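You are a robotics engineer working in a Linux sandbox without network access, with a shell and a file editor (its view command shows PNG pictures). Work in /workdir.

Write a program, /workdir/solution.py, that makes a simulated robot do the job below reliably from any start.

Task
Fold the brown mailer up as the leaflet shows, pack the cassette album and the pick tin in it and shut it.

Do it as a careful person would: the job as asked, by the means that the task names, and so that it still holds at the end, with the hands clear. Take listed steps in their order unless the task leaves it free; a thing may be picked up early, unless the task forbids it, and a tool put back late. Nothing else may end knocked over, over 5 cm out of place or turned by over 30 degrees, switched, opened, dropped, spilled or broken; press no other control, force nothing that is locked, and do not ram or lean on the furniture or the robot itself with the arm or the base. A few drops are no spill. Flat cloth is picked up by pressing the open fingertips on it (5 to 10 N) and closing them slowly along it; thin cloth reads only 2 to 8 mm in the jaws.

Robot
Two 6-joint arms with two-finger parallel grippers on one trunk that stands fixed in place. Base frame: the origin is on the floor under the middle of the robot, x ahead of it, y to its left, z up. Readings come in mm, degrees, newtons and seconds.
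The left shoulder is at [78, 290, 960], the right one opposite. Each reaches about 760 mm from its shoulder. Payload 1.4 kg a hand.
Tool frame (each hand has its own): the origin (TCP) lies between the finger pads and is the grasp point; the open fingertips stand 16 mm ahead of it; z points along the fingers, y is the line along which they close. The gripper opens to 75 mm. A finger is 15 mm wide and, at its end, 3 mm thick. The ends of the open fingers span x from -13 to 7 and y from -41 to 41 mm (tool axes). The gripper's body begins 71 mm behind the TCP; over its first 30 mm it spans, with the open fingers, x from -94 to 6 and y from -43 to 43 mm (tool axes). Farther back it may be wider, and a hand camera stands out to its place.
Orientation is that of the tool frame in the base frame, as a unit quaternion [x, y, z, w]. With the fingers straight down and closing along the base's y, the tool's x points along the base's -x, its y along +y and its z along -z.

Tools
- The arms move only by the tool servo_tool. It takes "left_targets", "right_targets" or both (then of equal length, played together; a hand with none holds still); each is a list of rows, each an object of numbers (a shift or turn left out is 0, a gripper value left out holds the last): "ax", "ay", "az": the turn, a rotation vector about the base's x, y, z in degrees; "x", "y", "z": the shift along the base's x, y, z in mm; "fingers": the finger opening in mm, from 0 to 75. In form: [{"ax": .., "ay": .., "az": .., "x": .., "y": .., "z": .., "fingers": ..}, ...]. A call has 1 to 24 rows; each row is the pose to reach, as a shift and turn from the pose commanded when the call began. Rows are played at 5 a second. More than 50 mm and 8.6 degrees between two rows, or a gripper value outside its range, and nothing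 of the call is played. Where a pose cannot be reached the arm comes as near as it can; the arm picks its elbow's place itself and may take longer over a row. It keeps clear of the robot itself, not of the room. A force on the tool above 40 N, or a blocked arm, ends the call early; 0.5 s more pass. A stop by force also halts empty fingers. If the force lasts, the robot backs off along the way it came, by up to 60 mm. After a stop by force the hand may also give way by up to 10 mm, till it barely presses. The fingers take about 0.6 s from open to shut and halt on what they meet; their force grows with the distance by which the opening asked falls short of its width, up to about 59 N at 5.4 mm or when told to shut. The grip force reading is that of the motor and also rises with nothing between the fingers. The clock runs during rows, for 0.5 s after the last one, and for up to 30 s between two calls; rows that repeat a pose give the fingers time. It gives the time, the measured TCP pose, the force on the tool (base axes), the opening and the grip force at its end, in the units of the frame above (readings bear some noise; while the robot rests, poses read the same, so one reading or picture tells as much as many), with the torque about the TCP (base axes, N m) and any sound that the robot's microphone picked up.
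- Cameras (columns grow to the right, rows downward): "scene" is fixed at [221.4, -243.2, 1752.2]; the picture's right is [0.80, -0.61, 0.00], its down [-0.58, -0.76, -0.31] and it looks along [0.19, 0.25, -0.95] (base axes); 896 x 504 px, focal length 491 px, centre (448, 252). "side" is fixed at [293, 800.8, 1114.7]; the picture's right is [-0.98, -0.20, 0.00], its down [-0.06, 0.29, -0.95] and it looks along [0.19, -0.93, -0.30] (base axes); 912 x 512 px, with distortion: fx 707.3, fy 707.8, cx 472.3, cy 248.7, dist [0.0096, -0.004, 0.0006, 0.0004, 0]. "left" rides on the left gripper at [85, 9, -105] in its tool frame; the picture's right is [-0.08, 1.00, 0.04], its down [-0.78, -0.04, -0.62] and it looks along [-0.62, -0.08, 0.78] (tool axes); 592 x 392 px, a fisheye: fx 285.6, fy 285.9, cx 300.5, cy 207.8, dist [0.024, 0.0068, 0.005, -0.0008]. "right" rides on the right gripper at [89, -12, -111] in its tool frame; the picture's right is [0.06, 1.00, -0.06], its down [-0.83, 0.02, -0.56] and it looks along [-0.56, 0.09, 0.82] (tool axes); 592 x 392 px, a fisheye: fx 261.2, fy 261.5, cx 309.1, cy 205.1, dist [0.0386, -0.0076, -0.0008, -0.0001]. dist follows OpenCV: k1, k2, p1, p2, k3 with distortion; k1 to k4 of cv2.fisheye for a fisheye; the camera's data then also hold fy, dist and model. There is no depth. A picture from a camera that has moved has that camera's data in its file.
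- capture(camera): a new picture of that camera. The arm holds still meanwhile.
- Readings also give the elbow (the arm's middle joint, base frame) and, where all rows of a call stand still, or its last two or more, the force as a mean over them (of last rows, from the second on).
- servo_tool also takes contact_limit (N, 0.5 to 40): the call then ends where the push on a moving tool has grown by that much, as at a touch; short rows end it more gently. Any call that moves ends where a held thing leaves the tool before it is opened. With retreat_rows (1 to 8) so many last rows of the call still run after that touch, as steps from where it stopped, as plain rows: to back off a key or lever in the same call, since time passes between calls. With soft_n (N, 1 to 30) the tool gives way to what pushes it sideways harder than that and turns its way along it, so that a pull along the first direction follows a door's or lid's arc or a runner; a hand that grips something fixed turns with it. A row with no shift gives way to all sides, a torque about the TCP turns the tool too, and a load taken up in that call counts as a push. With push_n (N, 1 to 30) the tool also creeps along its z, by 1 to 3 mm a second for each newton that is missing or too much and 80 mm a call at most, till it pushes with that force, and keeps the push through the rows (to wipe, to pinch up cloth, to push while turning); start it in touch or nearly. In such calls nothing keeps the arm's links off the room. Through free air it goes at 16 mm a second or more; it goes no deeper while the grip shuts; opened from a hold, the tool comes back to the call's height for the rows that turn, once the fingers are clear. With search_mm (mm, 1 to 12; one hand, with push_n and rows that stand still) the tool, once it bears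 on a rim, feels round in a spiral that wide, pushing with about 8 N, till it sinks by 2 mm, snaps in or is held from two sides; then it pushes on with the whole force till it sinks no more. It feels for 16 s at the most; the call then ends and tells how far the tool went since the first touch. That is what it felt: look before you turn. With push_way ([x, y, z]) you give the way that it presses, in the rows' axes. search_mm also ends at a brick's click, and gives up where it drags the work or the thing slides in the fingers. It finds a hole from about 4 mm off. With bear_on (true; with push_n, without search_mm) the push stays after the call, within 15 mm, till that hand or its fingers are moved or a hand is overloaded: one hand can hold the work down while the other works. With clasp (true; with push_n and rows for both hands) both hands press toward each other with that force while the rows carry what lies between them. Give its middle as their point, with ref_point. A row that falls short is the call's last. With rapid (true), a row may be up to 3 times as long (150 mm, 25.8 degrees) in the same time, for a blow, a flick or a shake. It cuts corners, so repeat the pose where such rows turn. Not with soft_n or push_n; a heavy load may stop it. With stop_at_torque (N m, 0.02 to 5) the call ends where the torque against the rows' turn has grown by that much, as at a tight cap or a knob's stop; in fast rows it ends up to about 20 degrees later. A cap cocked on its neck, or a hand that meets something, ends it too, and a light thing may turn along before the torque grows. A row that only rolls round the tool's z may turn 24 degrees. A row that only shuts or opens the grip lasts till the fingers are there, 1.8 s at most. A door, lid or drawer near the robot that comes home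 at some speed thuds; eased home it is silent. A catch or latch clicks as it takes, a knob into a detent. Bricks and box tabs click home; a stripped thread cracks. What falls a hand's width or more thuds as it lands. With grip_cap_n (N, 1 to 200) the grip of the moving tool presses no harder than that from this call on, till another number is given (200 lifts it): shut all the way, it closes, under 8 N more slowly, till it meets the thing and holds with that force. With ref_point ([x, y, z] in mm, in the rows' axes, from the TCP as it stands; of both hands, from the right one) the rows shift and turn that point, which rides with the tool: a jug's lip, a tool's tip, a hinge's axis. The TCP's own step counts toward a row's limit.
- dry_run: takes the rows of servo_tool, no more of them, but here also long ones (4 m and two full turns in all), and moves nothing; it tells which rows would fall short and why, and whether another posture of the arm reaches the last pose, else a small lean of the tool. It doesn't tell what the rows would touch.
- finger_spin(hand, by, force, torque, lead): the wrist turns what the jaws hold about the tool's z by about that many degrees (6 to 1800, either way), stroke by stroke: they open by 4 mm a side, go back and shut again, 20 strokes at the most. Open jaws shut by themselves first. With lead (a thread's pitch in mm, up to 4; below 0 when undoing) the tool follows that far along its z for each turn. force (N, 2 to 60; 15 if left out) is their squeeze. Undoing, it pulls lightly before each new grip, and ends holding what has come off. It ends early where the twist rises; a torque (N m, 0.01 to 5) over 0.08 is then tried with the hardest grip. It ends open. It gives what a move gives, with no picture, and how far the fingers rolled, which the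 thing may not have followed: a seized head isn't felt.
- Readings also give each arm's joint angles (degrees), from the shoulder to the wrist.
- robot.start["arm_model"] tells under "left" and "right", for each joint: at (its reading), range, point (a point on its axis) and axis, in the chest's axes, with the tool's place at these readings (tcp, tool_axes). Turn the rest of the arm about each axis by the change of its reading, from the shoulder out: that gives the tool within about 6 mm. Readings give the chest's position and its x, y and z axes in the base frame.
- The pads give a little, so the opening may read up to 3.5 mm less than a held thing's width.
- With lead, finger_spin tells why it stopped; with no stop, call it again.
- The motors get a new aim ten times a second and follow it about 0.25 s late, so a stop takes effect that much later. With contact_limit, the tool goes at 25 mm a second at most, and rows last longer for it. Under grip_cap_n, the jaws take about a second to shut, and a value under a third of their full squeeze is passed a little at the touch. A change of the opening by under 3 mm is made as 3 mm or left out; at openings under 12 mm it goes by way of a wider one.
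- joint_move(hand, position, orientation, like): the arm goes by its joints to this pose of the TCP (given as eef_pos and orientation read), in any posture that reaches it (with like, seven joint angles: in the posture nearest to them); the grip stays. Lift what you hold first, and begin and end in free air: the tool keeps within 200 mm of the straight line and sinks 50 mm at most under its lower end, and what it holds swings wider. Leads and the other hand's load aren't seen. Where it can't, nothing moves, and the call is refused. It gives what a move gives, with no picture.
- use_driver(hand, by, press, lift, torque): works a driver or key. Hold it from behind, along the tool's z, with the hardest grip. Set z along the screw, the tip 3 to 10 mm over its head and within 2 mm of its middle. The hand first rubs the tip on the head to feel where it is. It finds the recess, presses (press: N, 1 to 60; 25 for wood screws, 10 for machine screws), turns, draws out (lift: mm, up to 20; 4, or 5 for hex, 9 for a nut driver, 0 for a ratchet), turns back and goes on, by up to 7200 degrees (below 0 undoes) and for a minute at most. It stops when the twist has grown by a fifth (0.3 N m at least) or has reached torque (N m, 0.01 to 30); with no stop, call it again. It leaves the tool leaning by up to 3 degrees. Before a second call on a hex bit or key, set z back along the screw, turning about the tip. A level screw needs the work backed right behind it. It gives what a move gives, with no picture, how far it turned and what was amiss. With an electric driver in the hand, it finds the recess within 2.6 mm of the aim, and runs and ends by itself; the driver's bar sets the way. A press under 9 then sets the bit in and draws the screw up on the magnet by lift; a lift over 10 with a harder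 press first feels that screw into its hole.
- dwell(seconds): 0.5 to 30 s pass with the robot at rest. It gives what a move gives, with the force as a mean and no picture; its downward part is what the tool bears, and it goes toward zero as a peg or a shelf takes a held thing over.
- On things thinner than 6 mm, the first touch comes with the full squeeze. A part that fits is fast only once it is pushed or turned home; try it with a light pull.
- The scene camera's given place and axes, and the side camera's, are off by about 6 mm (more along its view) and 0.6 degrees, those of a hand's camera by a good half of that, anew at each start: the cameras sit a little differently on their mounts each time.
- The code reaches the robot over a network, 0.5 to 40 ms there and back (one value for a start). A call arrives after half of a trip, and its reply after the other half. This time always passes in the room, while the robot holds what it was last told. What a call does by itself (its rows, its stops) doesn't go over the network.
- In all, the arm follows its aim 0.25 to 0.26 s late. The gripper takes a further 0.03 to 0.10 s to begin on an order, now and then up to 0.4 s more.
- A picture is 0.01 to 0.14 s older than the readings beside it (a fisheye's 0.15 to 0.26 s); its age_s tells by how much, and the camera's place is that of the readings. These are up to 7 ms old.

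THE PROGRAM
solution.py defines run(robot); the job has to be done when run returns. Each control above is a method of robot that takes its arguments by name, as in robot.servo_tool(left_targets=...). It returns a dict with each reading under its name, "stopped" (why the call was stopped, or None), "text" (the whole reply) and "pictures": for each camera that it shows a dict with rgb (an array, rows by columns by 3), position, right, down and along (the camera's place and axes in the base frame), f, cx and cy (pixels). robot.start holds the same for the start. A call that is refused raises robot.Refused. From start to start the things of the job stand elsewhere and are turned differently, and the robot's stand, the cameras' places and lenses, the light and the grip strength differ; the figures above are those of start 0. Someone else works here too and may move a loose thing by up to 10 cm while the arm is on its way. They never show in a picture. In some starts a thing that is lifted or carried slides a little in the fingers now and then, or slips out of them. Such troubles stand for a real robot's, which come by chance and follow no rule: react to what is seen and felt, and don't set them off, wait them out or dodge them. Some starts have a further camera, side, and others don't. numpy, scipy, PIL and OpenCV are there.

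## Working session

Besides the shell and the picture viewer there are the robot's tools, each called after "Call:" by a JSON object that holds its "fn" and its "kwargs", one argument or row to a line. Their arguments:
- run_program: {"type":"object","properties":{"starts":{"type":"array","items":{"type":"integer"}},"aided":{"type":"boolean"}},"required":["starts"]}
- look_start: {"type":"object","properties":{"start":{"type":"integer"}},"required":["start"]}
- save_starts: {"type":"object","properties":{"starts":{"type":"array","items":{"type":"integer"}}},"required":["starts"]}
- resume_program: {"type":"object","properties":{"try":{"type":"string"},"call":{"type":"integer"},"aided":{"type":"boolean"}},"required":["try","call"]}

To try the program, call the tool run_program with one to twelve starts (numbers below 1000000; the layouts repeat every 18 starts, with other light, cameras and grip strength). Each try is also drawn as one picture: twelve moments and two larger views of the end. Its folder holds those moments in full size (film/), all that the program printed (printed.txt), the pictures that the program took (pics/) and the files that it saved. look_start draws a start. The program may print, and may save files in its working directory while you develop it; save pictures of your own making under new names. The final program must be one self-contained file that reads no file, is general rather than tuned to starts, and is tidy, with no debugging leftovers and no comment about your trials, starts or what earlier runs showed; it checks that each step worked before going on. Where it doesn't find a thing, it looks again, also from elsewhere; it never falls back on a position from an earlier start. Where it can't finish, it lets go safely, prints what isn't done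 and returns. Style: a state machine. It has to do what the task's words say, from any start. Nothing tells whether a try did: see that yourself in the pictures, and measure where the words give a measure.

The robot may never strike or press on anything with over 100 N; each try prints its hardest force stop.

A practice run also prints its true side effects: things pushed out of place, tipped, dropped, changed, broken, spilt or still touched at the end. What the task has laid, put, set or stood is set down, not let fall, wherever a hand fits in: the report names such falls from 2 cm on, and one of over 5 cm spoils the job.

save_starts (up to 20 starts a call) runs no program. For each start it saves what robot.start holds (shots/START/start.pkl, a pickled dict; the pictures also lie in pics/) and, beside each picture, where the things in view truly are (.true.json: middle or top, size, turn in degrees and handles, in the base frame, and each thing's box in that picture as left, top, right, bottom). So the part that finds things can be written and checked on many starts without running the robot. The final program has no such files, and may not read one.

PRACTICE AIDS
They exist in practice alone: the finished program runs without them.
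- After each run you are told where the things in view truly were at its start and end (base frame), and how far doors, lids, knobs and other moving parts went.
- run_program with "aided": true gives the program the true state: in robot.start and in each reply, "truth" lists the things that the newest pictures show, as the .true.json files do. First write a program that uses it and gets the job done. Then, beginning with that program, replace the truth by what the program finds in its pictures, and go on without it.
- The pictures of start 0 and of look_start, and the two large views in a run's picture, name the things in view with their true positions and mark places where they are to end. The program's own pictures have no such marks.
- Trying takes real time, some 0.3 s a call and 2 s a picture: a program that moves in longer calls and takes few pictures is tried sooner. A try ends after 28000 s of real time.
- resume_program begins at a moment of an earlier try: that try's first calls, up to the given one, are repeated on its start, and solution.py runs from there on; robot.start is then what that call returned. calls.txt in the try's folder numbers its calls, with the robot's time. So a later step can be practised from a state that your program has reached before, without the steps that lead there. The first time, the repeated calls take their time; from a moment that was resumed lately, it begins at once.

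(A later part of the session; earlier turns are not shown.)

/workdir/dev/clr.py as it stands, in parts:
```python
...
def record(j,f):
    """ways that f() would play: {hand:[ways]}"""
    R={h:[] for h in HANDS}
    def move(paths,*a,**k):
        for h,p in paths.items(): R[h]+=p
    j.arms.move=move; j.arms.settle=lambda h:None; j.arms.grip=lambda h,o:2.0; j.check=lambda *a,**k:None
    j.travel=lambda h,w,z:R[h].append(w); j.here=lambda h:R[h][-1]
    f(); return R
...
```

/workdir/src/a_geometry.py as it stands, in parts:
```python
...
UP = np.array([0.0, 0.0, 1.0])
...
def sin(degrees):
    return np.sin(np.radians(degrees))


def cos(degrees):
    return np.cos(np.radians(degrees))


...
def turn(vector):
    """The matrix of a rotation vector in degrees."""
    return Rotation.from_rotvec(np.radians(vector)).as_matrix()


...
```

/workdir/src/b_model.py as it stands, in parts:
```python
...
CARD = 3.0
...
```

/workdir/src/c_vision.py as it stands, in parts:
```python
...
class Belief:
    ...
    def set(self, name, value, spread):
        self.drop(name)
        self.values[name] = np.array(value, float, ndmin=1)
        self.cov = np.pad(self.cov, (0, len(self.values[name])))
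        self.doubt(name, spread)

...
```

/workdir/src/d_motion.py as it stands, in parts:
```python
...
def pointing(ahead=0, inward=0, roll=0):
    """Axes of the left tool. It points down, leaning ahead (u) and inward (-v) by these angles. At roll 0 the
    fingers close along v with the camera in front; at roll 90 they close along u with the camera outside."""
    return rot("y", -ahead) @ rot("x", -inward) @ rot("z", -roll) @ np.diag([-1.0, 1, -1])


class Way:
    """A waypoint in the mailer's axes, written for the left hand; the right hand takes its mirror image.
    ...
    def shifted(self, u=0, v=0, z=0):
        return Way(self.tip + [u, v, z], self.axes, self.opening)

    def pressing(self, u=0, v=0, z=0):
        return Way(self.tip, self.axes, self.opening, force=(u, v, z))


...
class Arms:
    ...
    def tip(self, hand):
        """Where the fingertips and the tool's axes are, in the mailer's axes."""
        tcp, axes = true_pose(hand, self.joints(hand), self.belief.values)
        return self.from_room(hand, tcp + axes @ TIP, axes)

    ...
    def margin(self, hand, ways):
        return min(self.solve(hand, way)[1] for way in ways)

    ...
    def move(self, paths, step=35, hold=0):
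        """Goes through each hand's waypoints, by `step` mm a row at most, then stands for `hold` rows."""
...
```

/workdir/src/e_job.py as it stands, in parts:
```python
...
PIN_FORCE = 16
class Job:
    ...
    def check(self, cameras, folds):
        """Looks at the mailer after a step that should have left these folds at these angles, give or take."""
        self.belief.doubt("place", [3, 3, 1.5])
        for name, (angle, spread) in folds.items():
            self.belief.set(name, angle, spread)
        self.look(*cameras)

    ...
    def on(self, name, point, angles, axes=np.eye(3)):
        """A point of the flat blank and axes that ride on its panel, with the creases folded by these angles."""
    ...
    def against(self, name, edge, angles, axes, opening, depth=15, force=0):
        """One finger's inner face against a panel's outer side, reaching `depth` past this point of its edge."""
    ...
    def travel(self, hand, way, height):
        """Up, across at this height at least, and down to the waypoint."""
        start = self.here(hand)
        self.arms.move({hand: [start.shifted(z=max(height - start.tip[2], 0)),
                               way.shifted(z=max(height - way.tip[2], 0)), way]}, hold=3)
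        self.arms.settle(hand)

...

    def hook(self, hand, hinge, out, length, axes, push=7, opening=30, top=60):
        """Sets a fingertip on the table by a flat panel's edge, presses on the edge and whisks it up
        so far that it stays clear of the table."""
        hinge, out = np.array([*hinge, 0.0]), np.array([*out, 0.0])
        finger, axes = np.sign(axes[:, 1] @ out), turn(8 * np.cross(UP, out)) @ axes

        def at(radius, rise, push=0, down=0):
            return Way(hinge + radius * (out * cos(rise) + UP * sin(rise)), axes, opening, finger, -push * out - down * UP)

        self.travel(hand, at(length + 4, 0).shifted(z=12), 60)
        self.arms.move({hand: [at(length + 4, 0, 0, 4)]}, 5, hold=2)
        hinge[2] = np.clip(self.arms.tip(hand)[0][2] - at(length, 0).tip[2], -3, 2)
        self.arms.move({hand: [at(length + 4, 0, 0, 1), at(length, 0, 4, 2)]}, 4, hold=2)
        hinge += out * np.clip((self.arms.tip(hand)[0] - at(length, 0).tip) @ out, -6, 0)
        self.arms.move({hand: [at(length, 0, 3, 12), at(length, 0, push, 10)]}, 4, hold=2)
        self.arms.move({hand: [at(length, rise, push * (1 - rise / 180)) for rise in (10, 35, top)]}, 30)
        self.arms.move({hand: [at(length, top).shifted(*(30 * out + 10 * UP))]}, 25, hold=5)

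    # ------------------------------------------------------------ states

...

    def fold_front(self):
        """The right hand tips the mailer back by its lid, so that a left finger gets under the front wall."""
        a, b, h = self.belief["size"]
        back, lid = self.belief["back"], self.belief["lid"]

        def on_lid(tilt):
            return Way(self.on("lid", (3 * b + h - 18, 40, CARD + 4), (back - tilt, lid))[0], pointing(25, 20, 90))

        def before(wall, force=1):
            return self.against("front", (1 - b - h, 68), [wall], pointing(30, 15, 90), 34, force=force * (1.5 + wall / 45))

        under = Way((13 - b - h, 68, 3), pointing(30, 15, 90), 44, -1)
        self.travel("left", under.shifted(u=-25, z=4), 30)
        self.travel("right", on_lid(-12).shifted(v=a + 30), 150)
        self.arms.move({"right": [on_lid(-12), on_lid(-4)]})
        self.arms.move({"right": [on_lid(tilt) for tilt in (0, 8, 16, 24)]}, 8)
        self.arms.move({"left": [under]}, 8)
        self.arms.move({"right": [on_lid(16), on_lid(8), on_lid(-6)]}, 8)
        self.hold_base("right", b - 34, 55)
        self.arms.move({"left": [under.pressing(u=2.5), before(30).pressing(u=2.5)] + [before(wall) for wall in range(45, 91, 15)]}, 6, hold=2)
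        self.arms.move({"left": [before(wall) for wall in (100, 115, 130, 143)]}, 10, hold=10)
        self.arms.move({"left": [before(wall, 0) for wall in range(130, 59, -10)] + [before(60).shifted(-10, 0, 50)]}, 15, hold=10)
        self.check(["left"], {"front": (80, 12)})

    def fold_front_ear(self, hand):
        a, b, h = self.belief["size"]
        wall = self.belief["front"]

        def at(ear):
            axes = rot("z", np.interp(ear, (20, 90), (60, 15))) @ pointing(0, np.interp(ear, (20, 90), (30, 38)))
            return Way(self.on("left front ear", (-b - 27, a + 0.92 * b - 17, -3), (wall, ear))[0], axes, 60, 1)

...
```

```bash
cd /workdir && cat src/d_motion.py && cat dev/build.sh dev/last.sh && ls dev && cat dev/harness.py
```

```text
# ---------------------------------------------------------------- moving

TIP = np.array([2.0, 0, 15.5])      # between the fingertips, in the tool's axes
NARROW, WIDE = 3, 75                # finger openings


def pointing(ahead=0, inward=0, roll=0):
    """Axes of the left tool. It points down, leaning ahead (u) and inward (-v) by these angles. At roll 0 the
    fingers close along v with the camera in front; at roll 90 they close along u with the camera outside."""
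    return rot("y", -ahead) @ rot("x", -inward) @ rot("z", -roll) @ np.diag([-1.0, 1, -1])


class Way:
    """A waypoint in the mailer's axes, written for the left hand; the right hand takes its mirror image.
    `finger` (-1, 1) puts that fingertip, not the middle, at the point; `force` is what the hand presses with."""

    def __init__(self, point, axes, opening=NARROW, finger=0, force=(0, 0, 0)):
        self.axes, self.opening, self.force = axes, opening, np.array(force, float)
        self.contact = TIP + [0, finger * opening / 2, 0]
        self.tip = np.array(point, float) + axes @ (TIP - self.contact)

    def shifted(self, u=0, v=0, z=0):
        return Way(self.tip + [u, v, z], self.axes, self.opening)

    def pressing(self, u=0, v=0, z=0):
        return Way(self.tip, self.axes, self.opening, force=(u, v, z))


def mirror(hand):
    return np.diag([1.0, SIDE[hand], 1])


class Arms:
    """Plays waypoints on the arms, making up for their errors, their softness and their friction."""

    def __init__(self, robot, belief):
        self.robot, self.belief, self.readings = robot, belief, robot.start
        self.sent, self.aim, self.bend, self.lead, self.opening = {}, {}, {}, {}, {}
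        for hand in HANDS:
            self.start_afresh(hand)

    def start_afresh(self, hand):
        self.sent[hand] = self.aim[hand] = self.joints(hand)
        self.bend[hand] = self.lead[hand] = np.zeros(6)
        self.opening[hand] = float(np.clip(self.readings[hand + "_finger_gap"], 0, WIDE))

    def joints(self, hand):
        axes = Rotation.from_quat(self.readings[hand + "_orientation"]).as_matrix()
        return inverse(SIDE[hand], np.array(self.readings[hand + "_eef_pos"]), axes)[0]

    def mailer_axes(self, hand):
        x, y, yaw = self.belief["place"]
        return np.array([x, y, self.belief["table"]]), rot("z", yaw) @ mirror(hand)

    def from_room(self, hand, point, axes):
        origin, mailer = self.mailer_axes(hand)
        return (point - origin) @ mailer, mailer.T @ axes @ mirror(hand)

    def tip(self, hand):
        """Where the fingertips and the tool's axes are, in the mailer's axes."""
        tcp, axes = true_pose(hand, self.joints(hand), self.belief.values)
        return self.from_room(hand, tcp + axes @ TIP, axes)

    def force(self, hand):
        force = self.readings.get(hand + "_mean force", self.readings[hand + "_wrist_force"])
        return np.array(force) @ self.mailer_axes(hand)[1]

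    def solve(self, hand, way):
        origin, mailer = self.mailer_axes(hand)
        tcp = origin + mailer @ (way.tip - way.axes @ TIP)
        return readings_for(hand, tcp, mailer @ way.axes @ mirror(hand), self.belief.values)

    def margin(self, hand, ways):
        return min(self.solve(hand, way)[1] for way in ways)

    def stretch(self, hand, way):
        """The straight stretch from the present aim to a waypoint: its length, its turn, and a function along it."""
        side, first, last = SIDE[hand], self.aim[hand], self.solve(hand, way)[0]
        torques = levers(side, last, mirror(hand) @ way.contact) @ self.mailer_axes(hand)[1] @ way.force
        bends = self.bend[hand], np.degrees(torques / STIFFNESS)
        openings = self.opening[hand], way.opening
        poses = [forward(side, first + share * (last - first))[:2] for share in np.linspace(0, 1, 5)]
        swing = 4 * max(np.linalg.norm(turn_vector(a[1].T @ b[1])) for a, b in zip(poses, poses[1:]))

        def advance(share):
            axes = forward(side, first + share * (last - first))[1]
            q = inverse(side, poses[0][0] + share * (poses[-1][0] - poses[0][0]), axes)[0]
            self.lead[hand] = np.clip(self.lead[hand] + 2 * (q - self.aim[hand]), -FRICTION_LAG, FRICTION_LAG)
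            self.aim[hand], self.bend[hand] = q, bends[0] + share * (bends[1] - bends[0])
            self.opening[hand] = openings[0] + share * (openings[1] - openings[0])
            return q + self.lead[hand] + self.bend[hand], self.opening[hand]

        length = max(np.linalg.norm(poses[-1][0] - poses[0][0]), 3 * np.abs(bends[1] - bends[0]).max(),
                     abs(openings[1] - openings[0]) / 2)
        return length, swing + np.linalg.norm(bends[1] - bends[0]), advance

    def move(self, paths, step=35, hold=0):
        """Goes through each hand's waypoints, by `step` mm a row at most, then stands for `hold` rows."""
        rows = {hand: [] for hand in paths}
        for i in range(max(map(len, paths.values()))):
            stretches = {hand: self.stretch(hand, path[min(i, len(path) - 1)]) for hand, path in paths.items()}
            count = int(max(max(length / step, swing / 6.5) for length, swing, _ in stretches.values())) + 1
            for hand, (_, _, advance) in stretches.items():
                rows[hand] += [advance((k + 1) / count) for k in range(count)]
        rows = {hand: row + row[-1:] * hold for hand, row in rows.items()}
        for first in range(0, len(next(iter(rows.values()))), 24):
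            self.play({hand: row[first:first + 24] for hand, row in rows.items()})

    def settle(self, hand):
        """Takes the pose of the free, resting arm for the one that it was sent to, so that the next move makes up the rest."""
        self.aim[hand] = self.joints(hand)
        self.sent[hand] = self.aim[hand] + self.lead[hand]

    def grip(self, hand, opening):
        self.opening[hand] = opening
        self.play({hand: [(self.sent[hand], opening)] * 3})
        return self.readings[hand + "_finger_gap"]

    def play(self, rows):
        targets = {}
        for hand in rows:
            start, start_axes = forward(SIDE[hand], self.sent[hand])[:2]
            targets[hand + "_targets"] = []
            for q, opening in rows[hand]:
                tcp, axes = forward(SIDE[hand], q)[:2]
                numbers = [*(tcp - start), *turn_vector(axes @ start_axes.T), np.clip(opening, 0, WIDE)]
                targets[hand + "_targets"].append(dict(zip(("x", "y", "z", "ax", "ay", "az", "fingers"), map(float, numbers))))
        try:
            self.readings = self.robot.servo_tool(**targets)
            trouble = self.readings["stopped"]
        except self.robot.Refused as refusal:
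            trouble = str(refusal)
        for hand in rows:
            self.sent[hand] = rows[hand][-1][0]
            if trouble:
                self.start_afresh(hand)
        if trouble:
            raise Failed(f"a move was stopped: {trouble}")
#!/bin/bash
# usage: build.sh 'python statements on j' [run call]   |   build.sh final
cd /workdir
cat src/[a-z]_*.py > solution.py
[ "$1" = final ] && exit
python3 - "$@" >> solution.py <<'P'
import sys,glob,base64,zlib
print(open('dev/harness.py').read())
print('def experiment(j):\n    '+sys.argv[1].replace('\n','\n    '))
if len(sys.argv)>2:
    d=glob.glob(f'runs/{sys.argv[2]}*')[0]; n=int(sys.argv[3])
    print('RESUME=',(n,base64.b64encode(zlib.compress(open(f'{d}/cp{n:03d}.pkl','rb').read()))))
else: print('RESUME=None')
P
python3 -m py_compile solution.py
#!/bin/bash
cd /workdir; d=$(ls -d runs/* | tail -1); echo $d; cut -c1-${1:-200} $d/log.txt; ls $d/pics 2>/dev/null | grep png | sed 's/.png//' | tr '\n' ' '
armarm.pkl
build.sh
clr.py
e1.py
e2.py
e3.py
ed.py
fitk.py
fitkin.py
harness.py
last.sh
lib0.py
mk.sh
mont.py
t1.py
t2.py
t3.py
t4.py
t5.py
t6.py
t7.py
t8.py
t9.py
trk.py
vis0.py


# ---- dev harness
import pickle, json, base64, zlib, copy
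np.set_printoptions(precision=1,suppress=True,linewidth=200)
_LOG=open('log.txt','w')
def log(*a): print(*a,file=_LOG,flush=True)
_AB={'front wall':'F','back wall':'B','lid':'L','tuck flap':'T'}
def _ab(n):
    n=n.replace('brown mailer ',''); return _AB.get(n) or ''.join(w[0] for w in n.split())
def _v(a): return '('+' '.join(f'{x:.1f}' for x in a)+')'
def _i(a): return '('+' '.join(str(round(x)) for x in a)+')'
class Spy:
    def __init__(s,robot,n): s.r=robot; s.n=n; s.start=robot.start; s.Refused=robot.Refused; s.seen={}; s.T={}; s.note(robot.start); s.pics=[]
    def note(s,r):
        for t in r.get('truth',[]): s.T[_ab(t['name'])]=t
    def news(s):
        o=[]
        for k,t in s.T.items():
            x=(f"{t['now']:.0f}" if abs(t['now'])>0.5 else "0") if 'now' in t else (f"{[int(c) for c in t['centre']]}{t['yaw']:.0f}/{t['tilt']}".replace(' ','') if 'tilt' in t else '0')
            if s.seen.get(k,'0')!=x: o.append(f'{k}={x}')
            s.seen[k]=x
        return ' '.join(o)
    def __getattr__(s,name):
        def f(**k):
            s.n+=1; r=getattr(s.r,name)(**k); s.note(r)
            ex={a:b for a,b in r.items() if not a.startswith(('left','right','chest')) and a not in('text','t','truth','pictures','stops so far') and b}
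            if ex: log('   !!',s.n,str(ex)[:300])
            if 'short' in r.get('text','') or 'near' in r.get('text',''): log('   ??',s.n,[l for l in r['text'].split('\n') if 'short' in l or 'near' in l][:1])
            return r
        return f
QUIET=[]
_move=Arms.move
def _m(s,paths,*a,**k):
    import sys
    try: _move(s,paths,*a,**k)
    finally:
        o=f"{s.robot.n} {sys._getframe(1).f_code.co_name} "
        for h in paths:
            p=s.tip(h)[0]; m=s.margin(h,paths[h]); o+=f"{h[0]}{_i(p)} e{_i(p-paths[h][-1].tip)} F{_i(s.force(h))} "+(f'M{m:.0f} ' if m<3 else '')
        if not QUIET: log(o,s.robot.news())
        checkpoint()
Arms.move=_m
_take=Job.take
def _t(s,camera):
    v=_take(s,camera); r=s.robot
    pickle.dump(dict(camera=camera,picture=v.lens,joints=v.joints,values=s.belief.values,cov=s.belief.cov,truth=r.T,arms={h:(s.arms.joints(h),s.arms.readings[h+'_finger_gap']) for h in HANDS}),open(f'view{r.n:03d}.pkl','wb')); return v
Job.take=_t
_look=Job.look; _OLD={}
def _l(s,*a,**k):
    import sys
    r=_look(s,*a,**k); B=s.belief
    log(s.robot.n,'LOOK',a,_v(B['place']),' '.join(f"{_ab(n)}={B[n]:.0f}"+(f"~{B.spread(n)[0]:.0f}" if B.spread(n)[0]>2 else '') for n in FOLDS if abs(B[n]-_OLD.get(n,0))>2 or B.spread(n)[0]>3),r if np.isscalar(r) else '','|',s.robot.news()); _OLD.update({n:B[n] for n in FOLDS}); checkpoint(); return r
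Job.look=_l
_TR={'front':'F','back':'B','lid':'L','tuck':'T',**{f'{h} {n}':h[0]+k for h in HANDS for n,k in(('front ear','fe'),('back ear','be'),('wing','lw'),('outer','ow'),('rim','wt'),('inner','iw'))}}
def _aided(s,cameras,folds=None,*a,**k):
    B=s.belief; views=[s.take(c) for c in cameras]; T=s.robot.T; m=T['bm']; p=np.array([*m['centre'][:2],m['yaw']+90])
    if not hasattr(s,'gauge'): s.gauge=(B['place']-p)*[1,1,0]
    if (np.abs(B['place']-p-s.gauge)>[1.5,1.5,0.8]).any(): B.set('place',p+s.gauge,[1,1,0.4])
    else: B.doubt('place',[.5,.5,.2])
    for n in FOLDS: B.set(n,T[_TR[n]]['now'],0.5)
    for v in views:
        if v.camera in HANDS: B.set(v.name,np.zeros(6),PLAY)
    c=[len(x) for x in B.refine(views,(4,2,2))] if views else 0
    for v in views: B.drop(v.name)
    log(s.robot.n,'AID',_v(B['place']-p-s.gauge),c,s.robot.news()); checkpoint()
_check=Job.check; Job.check=_aided
def checkpoint():
    j=_JOB; st=({k:v for k,v in j.__dict__.items() if k not in('robot','arms','belief')},{k:v for k,v in j.arms.__dict__.items() if k not in('robot','belief','readings')},(j.belief.values,j.belief.cov),j.robot.T)
    pickle.dump(st,open(f'cp{j.robot.n:03d}.pkl','wb'))
def snap(*cams):
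    for c in cams: _JOB.take(c)
    log(_JOB.robot.n,'snap',cams,_JOB.robot.news()); checkpoint()
def need(k,lo,hi=999):
    x=_JOB.robot.T[k]['now']
    if not lo<=x<=hi: raise Failed(f'{k}={x}')
def run(robot):
    global _JOB
    j=_JOB=Job(Spy(robot,RESUME[0] if RESUME else 0))
    if RESUME:
        a,b,c,T=pickle.loads(zlib.decompress(base64.b64decode(RESUME[1]))); j.__dict__.update(a); j.arms.__dict__.update(b); j.belief.values,j.belief.cov=c; j.robot.T={**T,**j.robot.T}
    try: experiment(j)
    except Exception:
        import traceback; log(' | '.join(l.strip()[:150] for l in traceback.format_exc().split('\n')[-9:] if not l.startswith('    '))); snap('side' if 'side' in robot.start['pictures'] else 'scene')
    j.robot.seen={}; log('END',j.robot.news())
```

```bash
cd /workdir && cat src/a_geometry.py src/b_model.py && wc src/*
```

```text
import cv2
import numpy as np
from scipy.spatial.transform import Rotation

HANDS = ("left", "right")
SIDE = {"left": 1, "right": -1}
HAND = {1: "left", -1: "right"}
UP = np.array([0.0, 0.0, 1.0])


class Failed(Exception):
    """A step did not have the effect that it should have."""


# ---------------------------------------------------------------- geometry

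def sin(degrees):
    return np.sin(np.radians(degrees))


def cos(degrees):
    return np.cos(np.radians(degrees))


def atan(y, x):
    return np.degrees(np.arctan2(y, x))


def unit(v):
    v = np.asarray(v, float)
    return v / (np.linalg.norm(v, axis=-1, keepdims=True) + 1e-12)


def rot(axis, degrees):
    c, s = cos(degrees), sin(degrees)
    if axis == "x":
        return np.array([[1, 0, 0], [0, c, -s], [0, s, c]])
    if axis == "y":
        return np.array([[c, 0, s], [0, 1, 0], [-s, 0, c]])
    return np.array([[c, -s, 0], [s, c, 0], [0, 0, 1]])


def turn(vector):
    """The matrix of a rotation vector in degrees."""
    return Rotation.from_rotvec(np.radians(vector)).as_matrix()


def turn_vector(matrix):
    return np.degrees(Rotation.from_matrix(matrix).as_rotvec())


def frame(z, x):
    """Axes with the given z, and an x as near as can be to the given one."""
    z = unit(z)
    x = unit(np.asarray(x, float) - z * np.dot(x, z))
    return np.column_stack([x, np.cross(z, x), z])


# ---------------------------------------------------------------- the arms

JOINT_RANGE = np.array([[-148, 173], [-88, 118], [2, 175], [-88, 88], [2, 178], [-118, 118]])
STIFFNESS = np.array([330, 350, 330, 17, 16, 10.0])             # N m per radian
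FRICTION_LAG = np.array([0.15, 0.27, 0.27, 0.42, 0.45, 0.45])   # degrees
WORK_MIDDLE = np.array([380.0, 0, 780])
WRIST_TO_TCP = np.array([44, 0, 166.9])
UPPER_ARM, FOREARM, WRIST_LINK, ELBOW_BEND = 264.0, 252.24, 73.9, 13.76


def forward(side, q):
    """TCP, tool axes, and each joint's point and axis."""
    point, axes = np.array([60.0, side * 300, 960]), np.eye(3)
    chain = (("z", -side, 0, (20, 0, 0)), ("y", 1, 0, (0, 0, UPPER_ARM)), ("y", 1, 0, (-60, 0, 245)),
             ("y", 1, 0, (0, 0, WRIST_LINK)), ("x", -side, 90, (0, 0, 0)), ("z", -side, 0, WRIST_TO_TCP))
    points, spins = [], []
    for angle, (axis, sign, zero, link) in zip(q, chain):
        points.append(point)
        spins.append(sign * axes[:, "xyz".index(axis)])
        axes = axes @ rot(axis, sign * (angle - zero))
        point = point + axes @ link
    return point, axes, np.array(points), np.array(spins)


def inverse(side, tcp, axes):
    """Joint angles for a tool pose, and how far the nearest limit is."""
    wrist = tcp - axes @ WRIST_TO_TCP - [60, side * 300, 960]
    yaw = atan(wrist[1], wrist[0])
    rest = rot("z", -yaw) @ axes
    pitch = atan(rest[0, 2], rest[2, 2]) % 360
    rest = rot("y", -pitch) @ rest
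    swing = atan(-rest[1, 2], rest[2, 2])
    rest = rot("x", -swing) @ rest
    out = np.hypot(wrist[0], wrist[1]) - 20 - WRIST_LINK * sin(pitch)
    up = wrist[2] - WRIST_LINK * cos(pitch)
    span = np.hypot(out, up)
    elbow = np.degrees(np.arccos(np.clip(
        (span ** 2 - UPPER_ARM ** 2 - FOREARM ** 2) / (2 * UPPER_ARM * FOREARM), -1, 1)))
    shoulder = atan(out, up) - atan(FOREARM * sin(elbow), UPPER_ARM + FOREARM * cos(elbow))
    q = np.array([-side * yaw, shoulder, elbow + ELBOW_BEND, pitch - shoulder - elbow - ELBOW_BEND,
                  90 - side * swing, -side * atan(rest[1, 0], rest[0, 0])])
    return q, min(np.min(q - JOINT_RANGE[:, 0]), np.min(JOINT_RANGE[:, 1] - q), UPPER_ARM + FOREARM - span)


def levers(side, q, at):
    """How a point of the tool moves with each joint, in metres per radian."""
    tcp, axes, points, spins = forward(side, q)
    return np.cross(spins, tcp + axes @ at - points) / 1000


def beam_clearance(side, q):
    """How far camera, hand and wrist are from the beam that carries the arms."""
    tcp, axes, points, _ = forward(side, q)
    balls = np.array([tcp + axes @ [95, 0, -123], tcp + axes @ [-64, 0, -39], points[3], points[4]])
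    beyond = np.maximum([balls[:, 0] - 135, np.abs(balls[:, 2] - 823) - 24], 0)
    return np.min(np.hypot(*beyond) - [42, 104, 82, 62])


def joint_error(hand, q, values):
    """By how much the joints differ from their readings: an offset, and sag under the arm's weight."""
    error = values[hand + " joints"]
    return error[:6] - 5 * error[6:12] * levers(SIDE[hand], q, (0, 0, -100))[:, 2]


def true_pose(hand, readings, values):
    """Where the tool truly is at these joint readings."""
    shift, lean = values[hand + " joints"][12:15], turn(values[hand + " joints"][15:])
    tcp, axes = forward(SIDE[hand], readings + joint_error(hand, readings, values))[:2]
    return WORK_MIDDLE + shift + lean @ (tcp - WORK_MIDDLE), lean @ axes


def readings_for(hand, tcp, axes, values):
    """The joint readings at which the tool truly has this pose, and how far the nearest limit is."""
    shift, lean = values[hand + " joints"][12:15], turn(values[hand + " joints"][15:])
    q, margin = inverse(SIDE[hand], WORK_MIDDLE + (tcp - WORK_MIDDLE - shift) @ lean, lean.T @ axes)
    return q - joint_error(hand, q, values), min(margin, beam_clearance(SIDE[hand], q) / 2)


# ---------------------------------------------------------------- the mailer
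# Its own axes: u from the front wall toward the lid, v to the left, z up from the table.

CARD = 3.0
RIM = 6.6
CUT, CREASE, SLOT = range(3)


class Panel:
    """A panel of the flat blank. Its outline begins and ends on its crease."""

    def __init__(self, parent, outline, bare=()):
        self.parent = parent
        self.outline = np.array(outline, float)
        self.bare = bare
        along = unit(self.outline[-1] - self.outline[0])
        away = self.outline.mean(0) - self.outline[0]
        self.out = np.append(unit(away - along * (away @ along)), 0)
        self.axis = np.cross(self.out, UP)
        self.pivot = np.append((self.outline[0] + self.outline[-1]) / 2, CARD / 2)


def cut_blank(size):
    """The panels of a blank with this half length, half width and wall height."""
    a, b, h = size
    ear, top, wing = a - 3.3, b + h - 1, a - 11
    ear_end, lid_end, rim, end = ear + 0.92 * b, top + 2 * b - 5, a + h + RIM, a + 2 * h + 2.5
    flap = 0.83 * h
    tuck = [(lid_end, wing - 2), (lid_end + 0.6 * flap, wing - 2), (lid_end + 0.88 * flap, wing - 7.5),
            (lid_end + flap, wing - 20)]
    panels = {
        "base": Panel(None, [(-b, a), (b, a), (b, -a), (-b, -a)], (0, 1, 2)),
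        "front": Panel("base", [(-b, ear), (-top, ear), (-top, 12), (-top, -12), (-top, -ear), (-b, -ear)], (0, 2, 4)),
        "back": Panel("base", [(b, ear), (top, ear), (top, -ear), (b, -ear)], (0, 1, 2)),
        "lid": Panel("back", [(top, wing), (lid_end, wing), (lid_end, -wing), (top, -wing)], (0, 1, 2)),
        "tuck": Panel("lid", tuck + [(u, -v) for u, v in tuck[::-1]]),
    }
    ear_shape = np.array([(b + 3, ear), (b + 3, ear_end - 4), (b + 7, ear_end), (b + 0.68 * h, ear_end),
                          (top - 3.5, ear + 0.55 * b), (top - 2, ear)])
    wing_shape = np.array([(top + 3, wing), (top + 0.1 * h, wing + 0.26 * flap), (top + 0.25 * h, wing + 0.54 * flap),
                           (top + 0.49 * h, wing + 0.79 * flap), (top + 0.83 * h, wing + flap),
                           (lid_end - 0.45 * h, wing + flap), (lid_end - 0.14 * h, wing)])
    outer_shape = np.array([(-b - 1.5, a), (-b - 1.5, a + h), (b + 1.5, a + h), (b + 1.5, a)])
    rim_shape = np.array([(2.5 - b, a + h), (2.5 - b, rim), (b - 2.5, rim), (b - 2.5, a + h)])
    inner_shape = np.array([(2.5 - b, rim), (5 - b, end), (12 - 0.52 * b, end), (0.52 * b - 12, end),
                            (b - 5, end), (b - 2.5, rim)])
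    for hand, s in SIDE.items():
        panels[hand + " front ear"] = Panel("front", ear_shape * [-1, s])
        panels[hand + " back ear"] = Panel("back", ear_shape * [1, s])
        panels[hand + " wing"] = Panel("lid", wing_shape * [1, s])
        panels[hand + " outer"] = Panel("base", outer_shape * [1, s], (1,))
        panels[hand + " rim"] = Panel(hand + " outer", rim_shape * [1, s], (0, 1, 2))
        panels[hand + " inner"] = Panel(hand + " rim", inner_shape * [1, s], (1, 3))
    return panels


USUAL_SIZE = np.array([96.0, 59.0, 57.5])
USUAL_BLANK = cut_blank(USUAL_SIZE)
FOLDS = list(USUAL_BLANK)[1:]


def place_panels(values):
    """The panels, and for each the turn and shift that take it from the flat blank into the room."""
    panels = cut_blank(values["size"])
    places = {"base": (rot("z", values["place"][2]), np.append(values["place"][:2], values["table"]))}
    for name in FOLDS:
        panel = panels[name]
        axes, origin = places[panel.parent]
        folded = axes @ turn(panel.axis * values[name])
        places[name] = (folded, origin + (axes - folded) @ panel.pivot)
    return panels, places


def mailer_lines(values):
    """Points along cuts, creases and slots: place, outward way, face normal, kind and panel."""
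    panels, places = place_panels(values)
    a, b, _ = values["size"]
    points, outward, normals, kinds, owners = [], [], [], [], []
    for number, (name, panel) in enumerate(panels.items()):
        corners, usual = panel.outline, USUAL_BLANK[name].outline
        lines = [(corners[i], corners[i + 1], CUT, np.hypot(*(usual[i] - usual[i + 1])) // 7)
                 for i in range(len(corners) - 1) if i not in panel.bare]
        if panel.parent:
            lines.append((corners[-1], corners[0], CREASE, np.hypot(*(usual[0] - usual[-1])) // 10))
        else:
            lines += [(np.array([u - 9, v]), np.array([u + 9, v]), SLOT, 4)
                      for u in (-0.52 * b, 0.52 * b) for v in (RIM - a, a - RIM)]
        axes, origin = places[name]
        for start, end, kind, count in lines:
            count = int(count)
            way = end - start
            out = np.array([way[1], -way[0]]) / np.hypot(*way)
            out *= np.sign(out @ (start - corners.mean(0)))
            flat = start + np.outer((np.arange(count) + 0.5) / max(count, 1), way)
            points.append(origin + flat @ axes[:, :2].T + axes[:, 2] * CARD / 2)
            outward += [axes[:, :2] @ out] * count
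            normals += [axes[:, 2]] * count
            kinds += [kind] * count
            owners += [number] * count
    return np.vstack(points), np.array(outward), np.array(normals), np.array(kinds), np.array(owners)


def hidden_by_mailer(values, eye, points):
    """Which points have a panel between them and the eye."""
    panels, places = place_panels(values)
    hidden = np.zeros(len(points), bool)
    for name, panel in panels.items():
        axes, origin = places[name]
        start, way = (points - origin) @ axes, unit(eye - points) @ axes
        depth = CARD / 2 - start[:, 2]
        distance = depth / (way[:, 2] + 1e-9)
        hit = (start + way * distance[:, None])[:, None, :2] - panel.outline
        sides = unit(np.roll(panel.outline, -1, 0) - panel.outline)
        inside = hit[..., 0] * sides[:, 1] - hit[..., 1] * sides[:, 0]
        hidden |= (distance > 0) & (np.abs(depth) > 1) & ((inside.min(1) > -1) | (inside.max(1) < 1))
    return hidden
  134   741  5220 src/a_geometry.py
  118   900  5983 src/b_model.py
  288  1886 15561 src/c_vision.py
  140   799  6938 src/d_motion.py
  268  1685 14431 src/e_job.py
  948  6011 48133 total
```

```bash
cd /workdir && cat dev/clr.py && cat dev/ed.py && cat dev/mont.py && cat runs/041_start0/log.txt | cut -c1-200 && cat runs/039_start0/log.txt | cut -c1-200
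```

```text
"""offline clearance tool: from dev.clr import *"""
import glob,json,pickle,copy,sys
exec(''.join(open(f).read() for f in sorted(glob.glob('/workdir/src/[a-z]_*.py'))))
np.set_printoptions(precision=1,suppress=True,linewidth=200)
class Fake:
    class Refused(Exception): pass
    start=pickle.load(open('/workdir/shots/0/start.pkl','rb'))
def job(place=(375,0,0),size=(96,59,57.5),table=740):
    j=Job(Fake()); B=j.belief; B.set('place',place,0); B.set('size',size,0); B.set('table',table,0)
    for h in HANDS: B.values[h+' joints'][:]=0
    return j
def truth(n):
    T={}
    for f in glob.glob(f'/workdir/shots/{n}/pics/*.true.json'):
        for t in json.load(open(f))['things']: T[t['name'].replace('brown mailer ','')]=t
    return T
_C={}
def cloud(op):
    op=round(op)
    if op in _C: return _C[op]
    P=[];S=[]
    for s in (0,4,8,13,19,26,34,43,52,61,70,78):
        w=np.interp(s,[0,10,50,65,78],[4,13,45,62,94]); t=np.interp(s,[0,50,80],[3,18,18])
        for x in np.linspace(-w,6.5,2+int(w/10)):
            for y in(-op/2-t,-op/2,op/2,op/2+t): P.append((x,y,15.5-s)); S.append(s)
    for x in np.linspace(-94,10,10):
        for y in np.linspace(-45,45,9):
            for z in(-70,-85,-101):
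                if z==-70 or abs(y)>44 or x in(-94,10): P.append((x,y,z)); S.append(100)
    for z in np.arange(-200,-100,14):
        for t in range(0,360,30): P.append((-44+31*cos(t),31*sin(t),z)); S.append(150)
    for x in(75,102):
        for y in(-22,0,22):
            for z in(-95,-125): P.append((x,y,z)); S.append(200)
    for x in range(-10,101,12): P.append((x,0,-135)); S.append(200)
    _C[op]=np.array(P,float),np.array(S); return _C[op]
def pts(way):
    P,S=cloud(way.opening); return way.tip+(P-TIP)@way.axes.T,S
AB={'F':'front','B':'back','L':'lid','T':'tuck',**{''.join(w[0] for w in n.split()):n for n in FOLDS if ' ' in n}}
def state(j,**k):
    v={n:0.0 for n in FOLDS}; v.update({AB[a]:b for a,b in k.items()}); v.update(place=np.zeros(3),table=0,size=j.belief['size']); return place_panels(v)
def dist(P,st):
    out={'table':P[:,2]}
    for n,p in st[0].items():
        A,o=st[1][n]; q=(P-o)@A; sides=unit(np.roll(p.outline,-1,0)-p.outline); d=q[:,None,:2]-p.outline
        c=d[...,0]*sides[:,1]-d[...,1]*sides[:,0]; m=p.outline.mean(0)-p.outline[0]
        c=c*-np.sign(m[0]*sides[0,1]-m[1]*sides[0,0]); e=c.max(1); z=np.abs(q[:,2]-1.5)-1.5
        out[n]=np.hypot(np.maximum(e,0),np.maximum(z,0))
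    return out
def clear(way,st,skip=10):
    """(clearance, panel, part); near the tip less room is asked for. Left-hand frame."""
    P,S=pts(way); k=S>skip; D=dist(P[k],st); best=(99,'',0)
    for n,d in D.items():
        d=d*np.maximum(1,45/S[k]); i=d.argmin()
        if d[i]<best[0]: best=(round(d[i]),n,int(S[k][i]))
    return best
def apart(wl,wr):
    from scipy.spatial import cKDTree
    return round(cKDTree(pts(wl)[0]).query(pts(wr)[0]*[1,-1,1])[0].min())
def low(way,v0=195):
    P=pts(way)[0]; P=P[P[:,1]>v0]; return round(P[:,2].min()) if len(P) else 999
def xrange_(j,ways,hand='left',y=0,yaw=0,m=2):
    p=j.belief.values['place'].copy(); ok=[]
    for x in range(280,501,10):
        j.belief.values['place'][:]=(x,y,yaw)
        if j.arms.margin(hand,ways)>=m: ok.append(x)
    j.belief.values['place'][:]=p; return (ok[0],ok[-1]) if ok else None
def record(j,f):
    """ways that f() would play: {hand:[ways]}"""
    R={h:[] for h in HANDS}
    def move(paths,*a,**k):
        for h,p in paths.items(): R[h]+=p
    j.arms.move=move; j.arms.settle=lambda h:None; j.arms.grip=lambda h,o:2.0; j.check=lambda *a,**k:None
    j.travel=lambda h,w,z:R[h].append(w); j.here=lambda h:R[h][-1]
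    f(); return R
def ball(way,hand='left'): return (way.tip+way.axes@(np.array([-64,0,-39])-TIP))*[1,SIDE[hand],1]
def gapq(ql,qr,ol=3,orr=3):
    from scipy.spatial.distance import cdist
    C=[]
    for s,q,o in((1,ql,ol),(-1,qr,orr)):
        t,A,J,_=forward(s,q); P,S=cloud(o); P=t+P[S!=150]@A.T; w=t+A@[-44,0,-120]
        X=np.array([w,(w+J[4])/2,J[4],(J[4]+J[3])/2,J[3],J[3]*.8+J[2]*.2,J[3]*.6+J[2]*.4])
        C.append((np.vstack([P,X]),np.r_[np.zeros(len(P)),[48,48,50,52,55,50,45]]))
    return round((cdist(C[0][0],C[1][0])-C[0][1][:,None]-C[1][1]).min())
def cmdq(j,hand,way):
    q=j.arms.solve(hand,way)[0]; return q+np.degrees(levers(SIDE[hand],q,mirror(hand)@way.contact)@j.arms.mailer_axes(hand)[1]@way.force/STIFFNESS)
def gap(j,wl,wr): return gapq(cmdq(j,'left',wl),cmdq(j,'right',wr),wl.opening,wr.opening)
import re
def sub(name,new,f='/workdir/src/e_job.py'):
    """replace (or delete, or append) a method"""
    s=open(f).read()
    m=re.search(r'    def '+name+r'\(.*?(?=\n    def |\n    # ---|\n\n[A-Za-z#]|\Z)',s,re.S)
    if not m: s=s.rstrip('\n')+'\n\n'+new.strip('\n')+'\n'
    elif new: s=s[:m.start()]+new.strip('\n')+'\n'+s[m.end():]
    else: s=s[:m.start()]+s[m.end()+1:]
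    open(f,'w').write(s)
def rep(a,b,f='/workdir/src/e_job.py'):
    s=open(f).read(); assert s.count(a)==1,(s.count(a),a); open(f,'w').write(s.replace(a,b))
import sys,glob,cv2,numpy as np
# mont.py run cols height names...
d=glob.glob(f'/workdir/runs/{sys.argv[1]}*')[0]; cols=int(sys.argv[2]); H=int(sys.argv[3]); ims=[]
for n in sys.argv[4:]:
    crop=None
    if ':' in n: n,c=n.split(':'); crop=list(map(int,c.split(',')))
    for f in sorted(glob.glob(f'{d}/{n}.png') or glob.glob(f'{d}/pics/{n}.png')):
        im=cv2.imread(f)
        if crop: im=im[crop[1]:crop[3],crop[0]:crop[2]]
        im=cv2.resize(im,(int(im.shape[1]*H/im.shape[0]),H),interpolation=cv2.INTER_AREA if H<im.shape[0] else cv2.INTER_CUBIC)
        im=(255*(im/255.)**0.75).astype(np.uint8)
        cv2.putText(im,f.split('/')[-1][:-4],(4,16),0,0.5,(0,255,255),1); ims.append(im)
rows=[np.hstack(ims[i:i+cols]) for i in range(0,len(ims),cols)]; W=max(r.shape[1] for r in rows)
cv2.imwrite('/workdir/v/a.png',np.vstack([np.pad(r,((0,0),(0,W-r.shape[1]),(0,0))) for r in rows]))
55 AID (0.0 0.0 -0.2) 0 bm=[395,-36,739]-85/0 ca=[509,304,771]-88/0 pt=[470,-324,746]140/0 lfe=1 F=1 B=76 L=1 rbe=-4 rlw=32
56 travel l(-106 68 16) e(3 0 -2) F(0 0 1)  
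58 travel r(53 168 155) e(-1 -1 -1) F(2 0 0)  
59 fold_front r(78 39 158) e(2 -1 2) F(-2 1 0)  lbe=-4
60 fold_front r(146 41 129) e(1 1 1) F(-2 1 1)  bm=[396,-36,747]-85/8 B=62 L=0
61 fold_front l(-83 67 15) e(1 -1 1) F(0 1 1)  
62 fold_front r(70 40 155) e(0 0 -1) F(3 -1 -1)  bm=[395,-36,745]-85/6
63 travel r(22 56 15) e(0 1 0) F(0 0 0)  bm=[396,-36,745]-85/6
64 pin r(21 54 2) e(-2 -1 -1) F(1 1 19)  bm=[399,-34,739]-87/0 F=7 row=1
65 fold_front l(-34 64 62) e(11 -4 8) F(-1 1 1)  bm=[401,-33,739]-88/0 F=0
66 fold_front l(-5 68 41) e(4 0 2) F(-1 1 1)  
67 fold_front l(-76 65 99) e(0 -3 3) F(0 0 -1)  
68 AID (-0.0 0.1 -0.1) [175] 
File "solution.py", line 1036, in experiment | File "solution.py", line 1024, in need | <run_path>.Failed: F=0.0 | 
69 snap ('scene',) 
END bm=[401,-33,739]-88/0 ca=[509,304,771]-88/0 pt=[470,-324,746]140/0 lfe=1 lbe=-4 B=62 row=1 rbe=-4 rlw=32
17 AID (0.0 0.0 0.3) 0 bm=[386,23,739]-93/0 ca=[509,304,771]-88/0 pt=[470,-324,746]140/0
0.0 1.0 -3.4 (-4 2 2) -0.0 (1.2 2.1 1.1) (-7 0 4) 9:7.4 4:3.1 rel 1.3 1.3
1.3 1.8 -3.9 (-3 1 0) 2.0 (1.6 -0.9 1.8) (-6 2 0) 8:7.9 16:-0.0 25:-0.0 35:0.0 45:0.0 60:0.0 rel 0.0 0.0
41 AID (0.0 0.0 0.0) 0 bm=[389,18,739]-93/0
0.0/-0.0/-0.0 -0.9 -0.8 (-2 5 0) 0.2/0.1/0.1 (0.3 -0.7 0.9) (-2 7 0) 15:2.7/4.7/4.5 28:3.4/10.6/10.2 14:1.1/6.3/6.3 rel 0.4/0.7/0.9 0.4/0.7/0.8
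0.4/0.7/0.8 -0.5 -0.7 (-2 5 0) 0.5/0.8/0.9 (0.7 -0.5 0.8) (-2 7 0) 15:3.8/5.0/4.6 30:4.9/11.1/10.6 45:2.8/25.4/15.1 60:-0.0/46.1/15.8 rel 6.2/38.8/11.1 6.2/38.8/11.0
END bm=[389,18,739]-93/0 ca=[509,304,771]-88/0 pt=[470,-324,746]140/0 row=6 rwt=39 riw=11
```

View /workdir/start0/pics/000_scene.png

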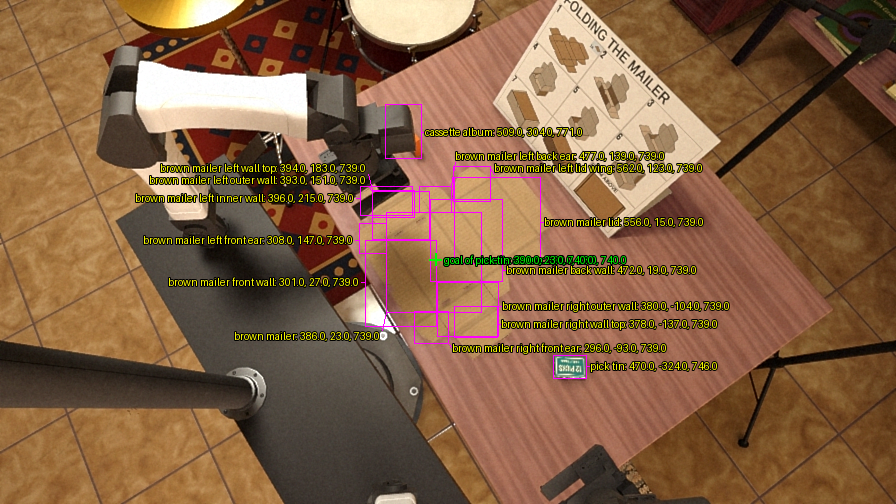

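```bash
cd /workdir && cat > /tmp/e.py <<'E'
import sys; sys.path.insert(0,'/workdir')
from dev.ed import *
sub('hook','''
    def hook(self, hand, hinge, out, length, axes, push=7, opening=30, top=60):
        """Sets a fingertip on the table by a flat panel's edge, presses on the edge and eases it up
        so far that it stays clear of the table."""
        hinge, out = np.array([*hinge, 0.0]), np.array([*out, 0.0])
        finger, axes = np.sign(axes[:, 1] @ out), turn(7 * np.cross(UP, out)) @ axes

        def at(radius, rise, push=0, down=0):
            return Way(hinge + radius * (out * cos(rise) + UP * sin(rise)), axes, opening, finger, -push * out - down * UP)

        self.travel(hand, at(length + 4, 0).shifted(z=12), 60)
        self.arms.move({hand: [at(length + 4, 0, 0, 4)]}, 5, hold=2)
        hinge[2] = np.clip(self.arms.tip(hand)[0][2] - at(length, 0).tip[2], -3, 2)
        self.arms.move({hand: [at(length + 4, 0, 0, 1), at(length, 0, 4, 1)]}, 4, hold=2)
        hinge += out * np.clip((self.arms.tip(hand)[0] - at(length, 0).tip) @ out, -6, 0)
        self.arms.move({hand: [at(length, 0, 4, 8), at(length, 0, push, 8), at(length, 0, push, 4), at(length, 0, push)]}, 3, hold=2)
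        self.arms.move({hand: [at(length, rise, push * (1 - rise / 180)) for rise in np.linspace(10, top, 6)]}, 3, hold=5)
        self.arms.move({hand: [at(length, top).shifted(*(6 * out))]}, 6, hold=2)
''')
sub('fold_front','''
    def fold_front(self):
        """The right hand tips the mailer back by its lid, so that a left finger gets under the front wall."""
        a, b, h = self.belief["size"]
        back, lid = self.belief["back"], self.belief["lid"]
        axes = pointing(32, 15, 90)

        def on_lid(tilt):
            return Way(self.on("lid", (3 * b + h - 18, 40, CARD + 4), (back - tilt, lid))[0], pointing(25, 20, 90))

        def before(wall, force=1):
            return self.against("front", (1 - b - h, 62), [wall], axes, np.interp(wall, (30, 75), (60, 34)),
                                np.interp(wall, (45, 90), (24, 15)), force * (1.5 + wall / 45))

        under = Way((22 - b - h, 62, 5), axes, 60, -1)
        self.travel("left", under.shifted(u=-32, z=3), 30)
        self.travel("right", on_lid(-12).shifted(v=a + 30), 150)
        self.arms.move({"right": [on_lid(-12), on_lid(-4)]})
        self.arms.move({"right": [on_lid(tilt) for tilt in (0, 8, 16, 24, 32)]}, 8)
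        self.arms.move({"left": [under]}, 8)
        self.arms.move({"right": [on_lid(24), on_lid(16), on_lid(0)]}, 8)
        hold = Way((b - 34, 55, CARD), pointing(0, 28, 90), 30)
        self.travel("right", hold.shifted(z=22), 85)
        self.arms.move({"right": [hold.shifted(z=11), hold, hold.pressing(z=-PIN_FORCE)],
                        "left": [under, under.pressing(u=1), under.pressing(u=2)]}, 4, hold=2)
        self.arms.move({"left": [before(30)]}, 6, hold=2)
        self.arms.move({"left": [before(wall) for wall in range(45, 91, 15)]}, 6, hold=2)
        self.arms.move({"left": [before(wall) for wall in (100, 115, 130, 143)]}, 10, hold=10)
        self.arms.move({"left": [before(wall, 0) for wall in range(130, 59, -10)] + [before(60, 0).shifted(-10, 0, 50)]}, 15, hold=10)
        self.check(["left"], {"front": (80, 12)})
''')
E
python3 /tmp/e.py; cat > /tmp/t.py <<'E'
import sys; sys.path.insert(0,'/workdir')
from dev.clr import *
j=job((393,-33,5)); j.belief.set('back',76,0)
R=record(j,j.fold_front)
for w in R['left']: print(w.tip.round(),round(j.arms.margin('left',[w])),gap(j,w,R['right'][-1]))
print([round(j.arms.margin('right',[w])) for w in R['right']])
E
python3 /tmp/t.py
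```

```text
[-101.   62.   24.] 8 80
[-69.  62.  21.] 24 54
[-69.  62.  21.] 24 54
[-69.  62.  21.] 24 53
[-69.  62.  21.] 24 52
[-71.  62.  23.] 23 53
[-67.  62.  33.] 25 53
[-61.  62.  42.] 28 53
[-57.  62.  47.] 29 53
[-48.  62.  52.] 34 49
[-40.  62.  52.] 38 43
[-30.  62.  49.] 43 34
[-20.  62.  44.] 48 26
[-13.  62.  38.] 51 22
[-20.  62.  44.] 48 27
[-26.  62.  48.] 45 32
[-33.  62.  51.] 42 39
[-40.  62.  52.] 38 45
[-48.  62.  52.] 34 51
[-54.  62.  49.] 31 54
[-59.  62.  45.] 29 56
[-61.  62.  42.] 28 56
[-71.  62.  92.] 26 71
[36, 53, 52, 51, 50, 49, 49, 48, 49, 49, 51, 50, 50, 50, 50]
```

```bash
cd /workdir && cat > /tmp/e.py <<'E'
import sys; sys.path.insert(0,'/workdir')
from dev.ed import *
rep('''        axes = pointing(32, 15, 90)

        def on_lid''','''
        def on_lid''')
rep('''            return self.against("front", (1 - b - h, 62), [wall], axes,''','''            axes = pointing(np.interp(wall, (75, 140), (32, 46)), 15, 90)
            return self.against("front", (1 - b - h, 62), [wall], axes,''')
rep('''Way((22 - b - h, 62, 5), axes, 60, -1)''','''Way((22 - b - h, 62, 5), pointing(32, 15, 90), 60, -1)''')
E
python3 /tmp/e.py; python3 /tmp/t.py | sed -n 13,14p; dev/build.sh 'j.check([]); j.fold_front(); need("F",55); j.fold_front_ear("left"); snap("scene")' 025 55
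```

```text
[-22.  62.  47.] 32 43
[-16.  62.  41.] 29 39
```

Call:
{"fn": "resume_program", "kwargs": {
  "try": "025_start0",
  "call": 55,
  "aided": true
}}

```text
start 0: the program ran to its end; ended at 140 s after 15 calls; force stops 0; side effects: order is still touched; picture: runs/042_start0/film.png
truly, at the start (base frame, mm): brown mailer middle [386.0, 23.0, 739.0], turned -93.0 degrees; cassette album middle [509.0, 304.0, 771.0], turned -88.0 degrees; brown mailer inside top [390.0, 23.0, 740.0], turned -93.0 degrees; pick tin middle [470.0, -324.0, 746.0], turned 140.0 degrees; brown mailer left front ear middle [308.0, 147.0, 739.0], turned to -0.0 degrees (shut 90.0, open 0.0); brown mailer left outer wall middle [393.0, 151.0, 739.0], turned to -0.0 degrees (shut 90.0, open 0.0); brown mailer left wall top middle [394.0, 183.0, 739.0], turned to 0.0 degrees (shut 90.0, open 0.0); brown mailer front wall middle [301.0, 27.0, 739.0], turned to 0.0 degrees (shut 90.0, open 0.0); brown mailer left inner wall middle [396.0, 215.0, 739.0], turned to 0.0 degrees (shut 90.0, open 0.0); brown mailer left back ear middle [477.0, 139.0, 739.0], turned to 0.0 degrees (shut 90.0, open 0.0); brown mailer back wall middle [472.0, 19.0, 739.0], turned to -0.0 degrees (shut 90.0, open 0.0); brown mailer right front ear middle [296.0, -93.0, 739.0], turned to -0.0 degrees (shut 90.0, open 0.0); brown mailer right outer wall middle [380.0, -104.0, 739.0], turned to -0.0 degrees (shut 90.0, open 0.0); brown mailer left lid wing middle [562.0, 123.0, 739.0], turned to 0.0 degrees (shut 90.0, open 0.0); brown mailer lid middle [556.0, 15.0, 739.0], turned to -0.0 degrees (shut 90.0, open 0.0); brown mailer right wall top middle [378.0, -137.0, 739.0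], turned to 0.0 degrees (shut 90.0, open 0.0)
truly, at the end (base frame, mm): brown mailer middle [407.0, -30.0, 739.0], turned -91.0 degrees; cassette album middle [509.0, 304.0, 771.0], turned -88.0 degrees; brown mailer inside top [411.0, -30.0, 740.0], turned -91.0 degrees; pick tin middle [470.0, -324.0, 746.0], turned 140.0 degrees; brown mailer right outer wall middle [404.0, -158.0, 739.0], turned to 0.7 degrees (shut 90.0, open 0.0); brown mailer right back ear middle [476.0, -152.0, 762.0], turned to -3.8 degrees (shut 90.0, open 0.0); brown mailer back wall middle [478.0, -32.0, 764.0], turned to 60.2 degrees (shut 90.0, open 0.0); brown mailer right wall top middle [403.0, -190.0, 740.0], turned to -0.0 degrees (shut 90.0, open 0.0); brown mailer front wall middle [322.0, -28.0, 739.0], turned to 0.0 degrees (shut 90.0, open 0.0); brown mailer right front ear middle [320.0, -148.0, 739.0], turned to 0.0 degrees (shut 90.0, open 0.0); brown mailer right lid wing middle [508.0, -138.0, 844.0], turned to 32.3 degrees (shut 90.0, open 0.0); brown mailer left front ear middle [325.0, 92.0, 739.0], turned to 1.0 degrees (shut 90.0, open 0.0); brown mailer right inner wall middle [403.0, -222.0, 740.0], turned to -0.0 degrees (shut 90.0, open 0.0); brown mailer lid middle [520.0, -33.0, 837.0], turned to 0.0 degrees (shut 90.0, open 0.0); brown mailer left outer wall middle [410.0, 97.0, 739.0], turned to 0.0 degrees (shut 90.0, open 0.0); brown mailer left wall top middle [410.0, 130.0, 739.0], turned to 0.1 degrees (shut 90.0, open 0.0)
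truly, parts that move: brown mailer left front ear turns from 90 (shut) to 0 (open) degrees: -0 at the start, -0 to 1 on the way, 1 at the end; brown mailer left outer wall turns from 90 (shut) to 0 (open) degrees: -0 at the start, -0 to -0 on the way, 0 at the end; brown mailer left wall top turns from 90 (shut) to 0 (open) degrees: 0 at the start, 0 to 0.1 on the way, 0.1 at the end; brown mailer front wall turns from 90 (shut) to 0 (open) degrees: 0 at the start, 0 to 9.1 on the way, 0 at the end; brown mailer left inner wall turns from 90 (shut) to 0 (open) degrees: 0 at the start, 0 to 0 on the way, 0 at the end; brown mailer left back ear turns from 90 (shut) to 0 (open) degrees: 0 at the start, -3.8 to 0 on the way, -3.8 at the end; brown mailer back wall turns from 90 (shut) to 0 (open) degrees: -0 at the start, -0 to 76.2 on the way, 60.2 at the end; brown mailer right front ear turns from 90 (shut) to 0 (open) degrees: -0 at the start, -0 to -0 on the way, 0 at the end
```

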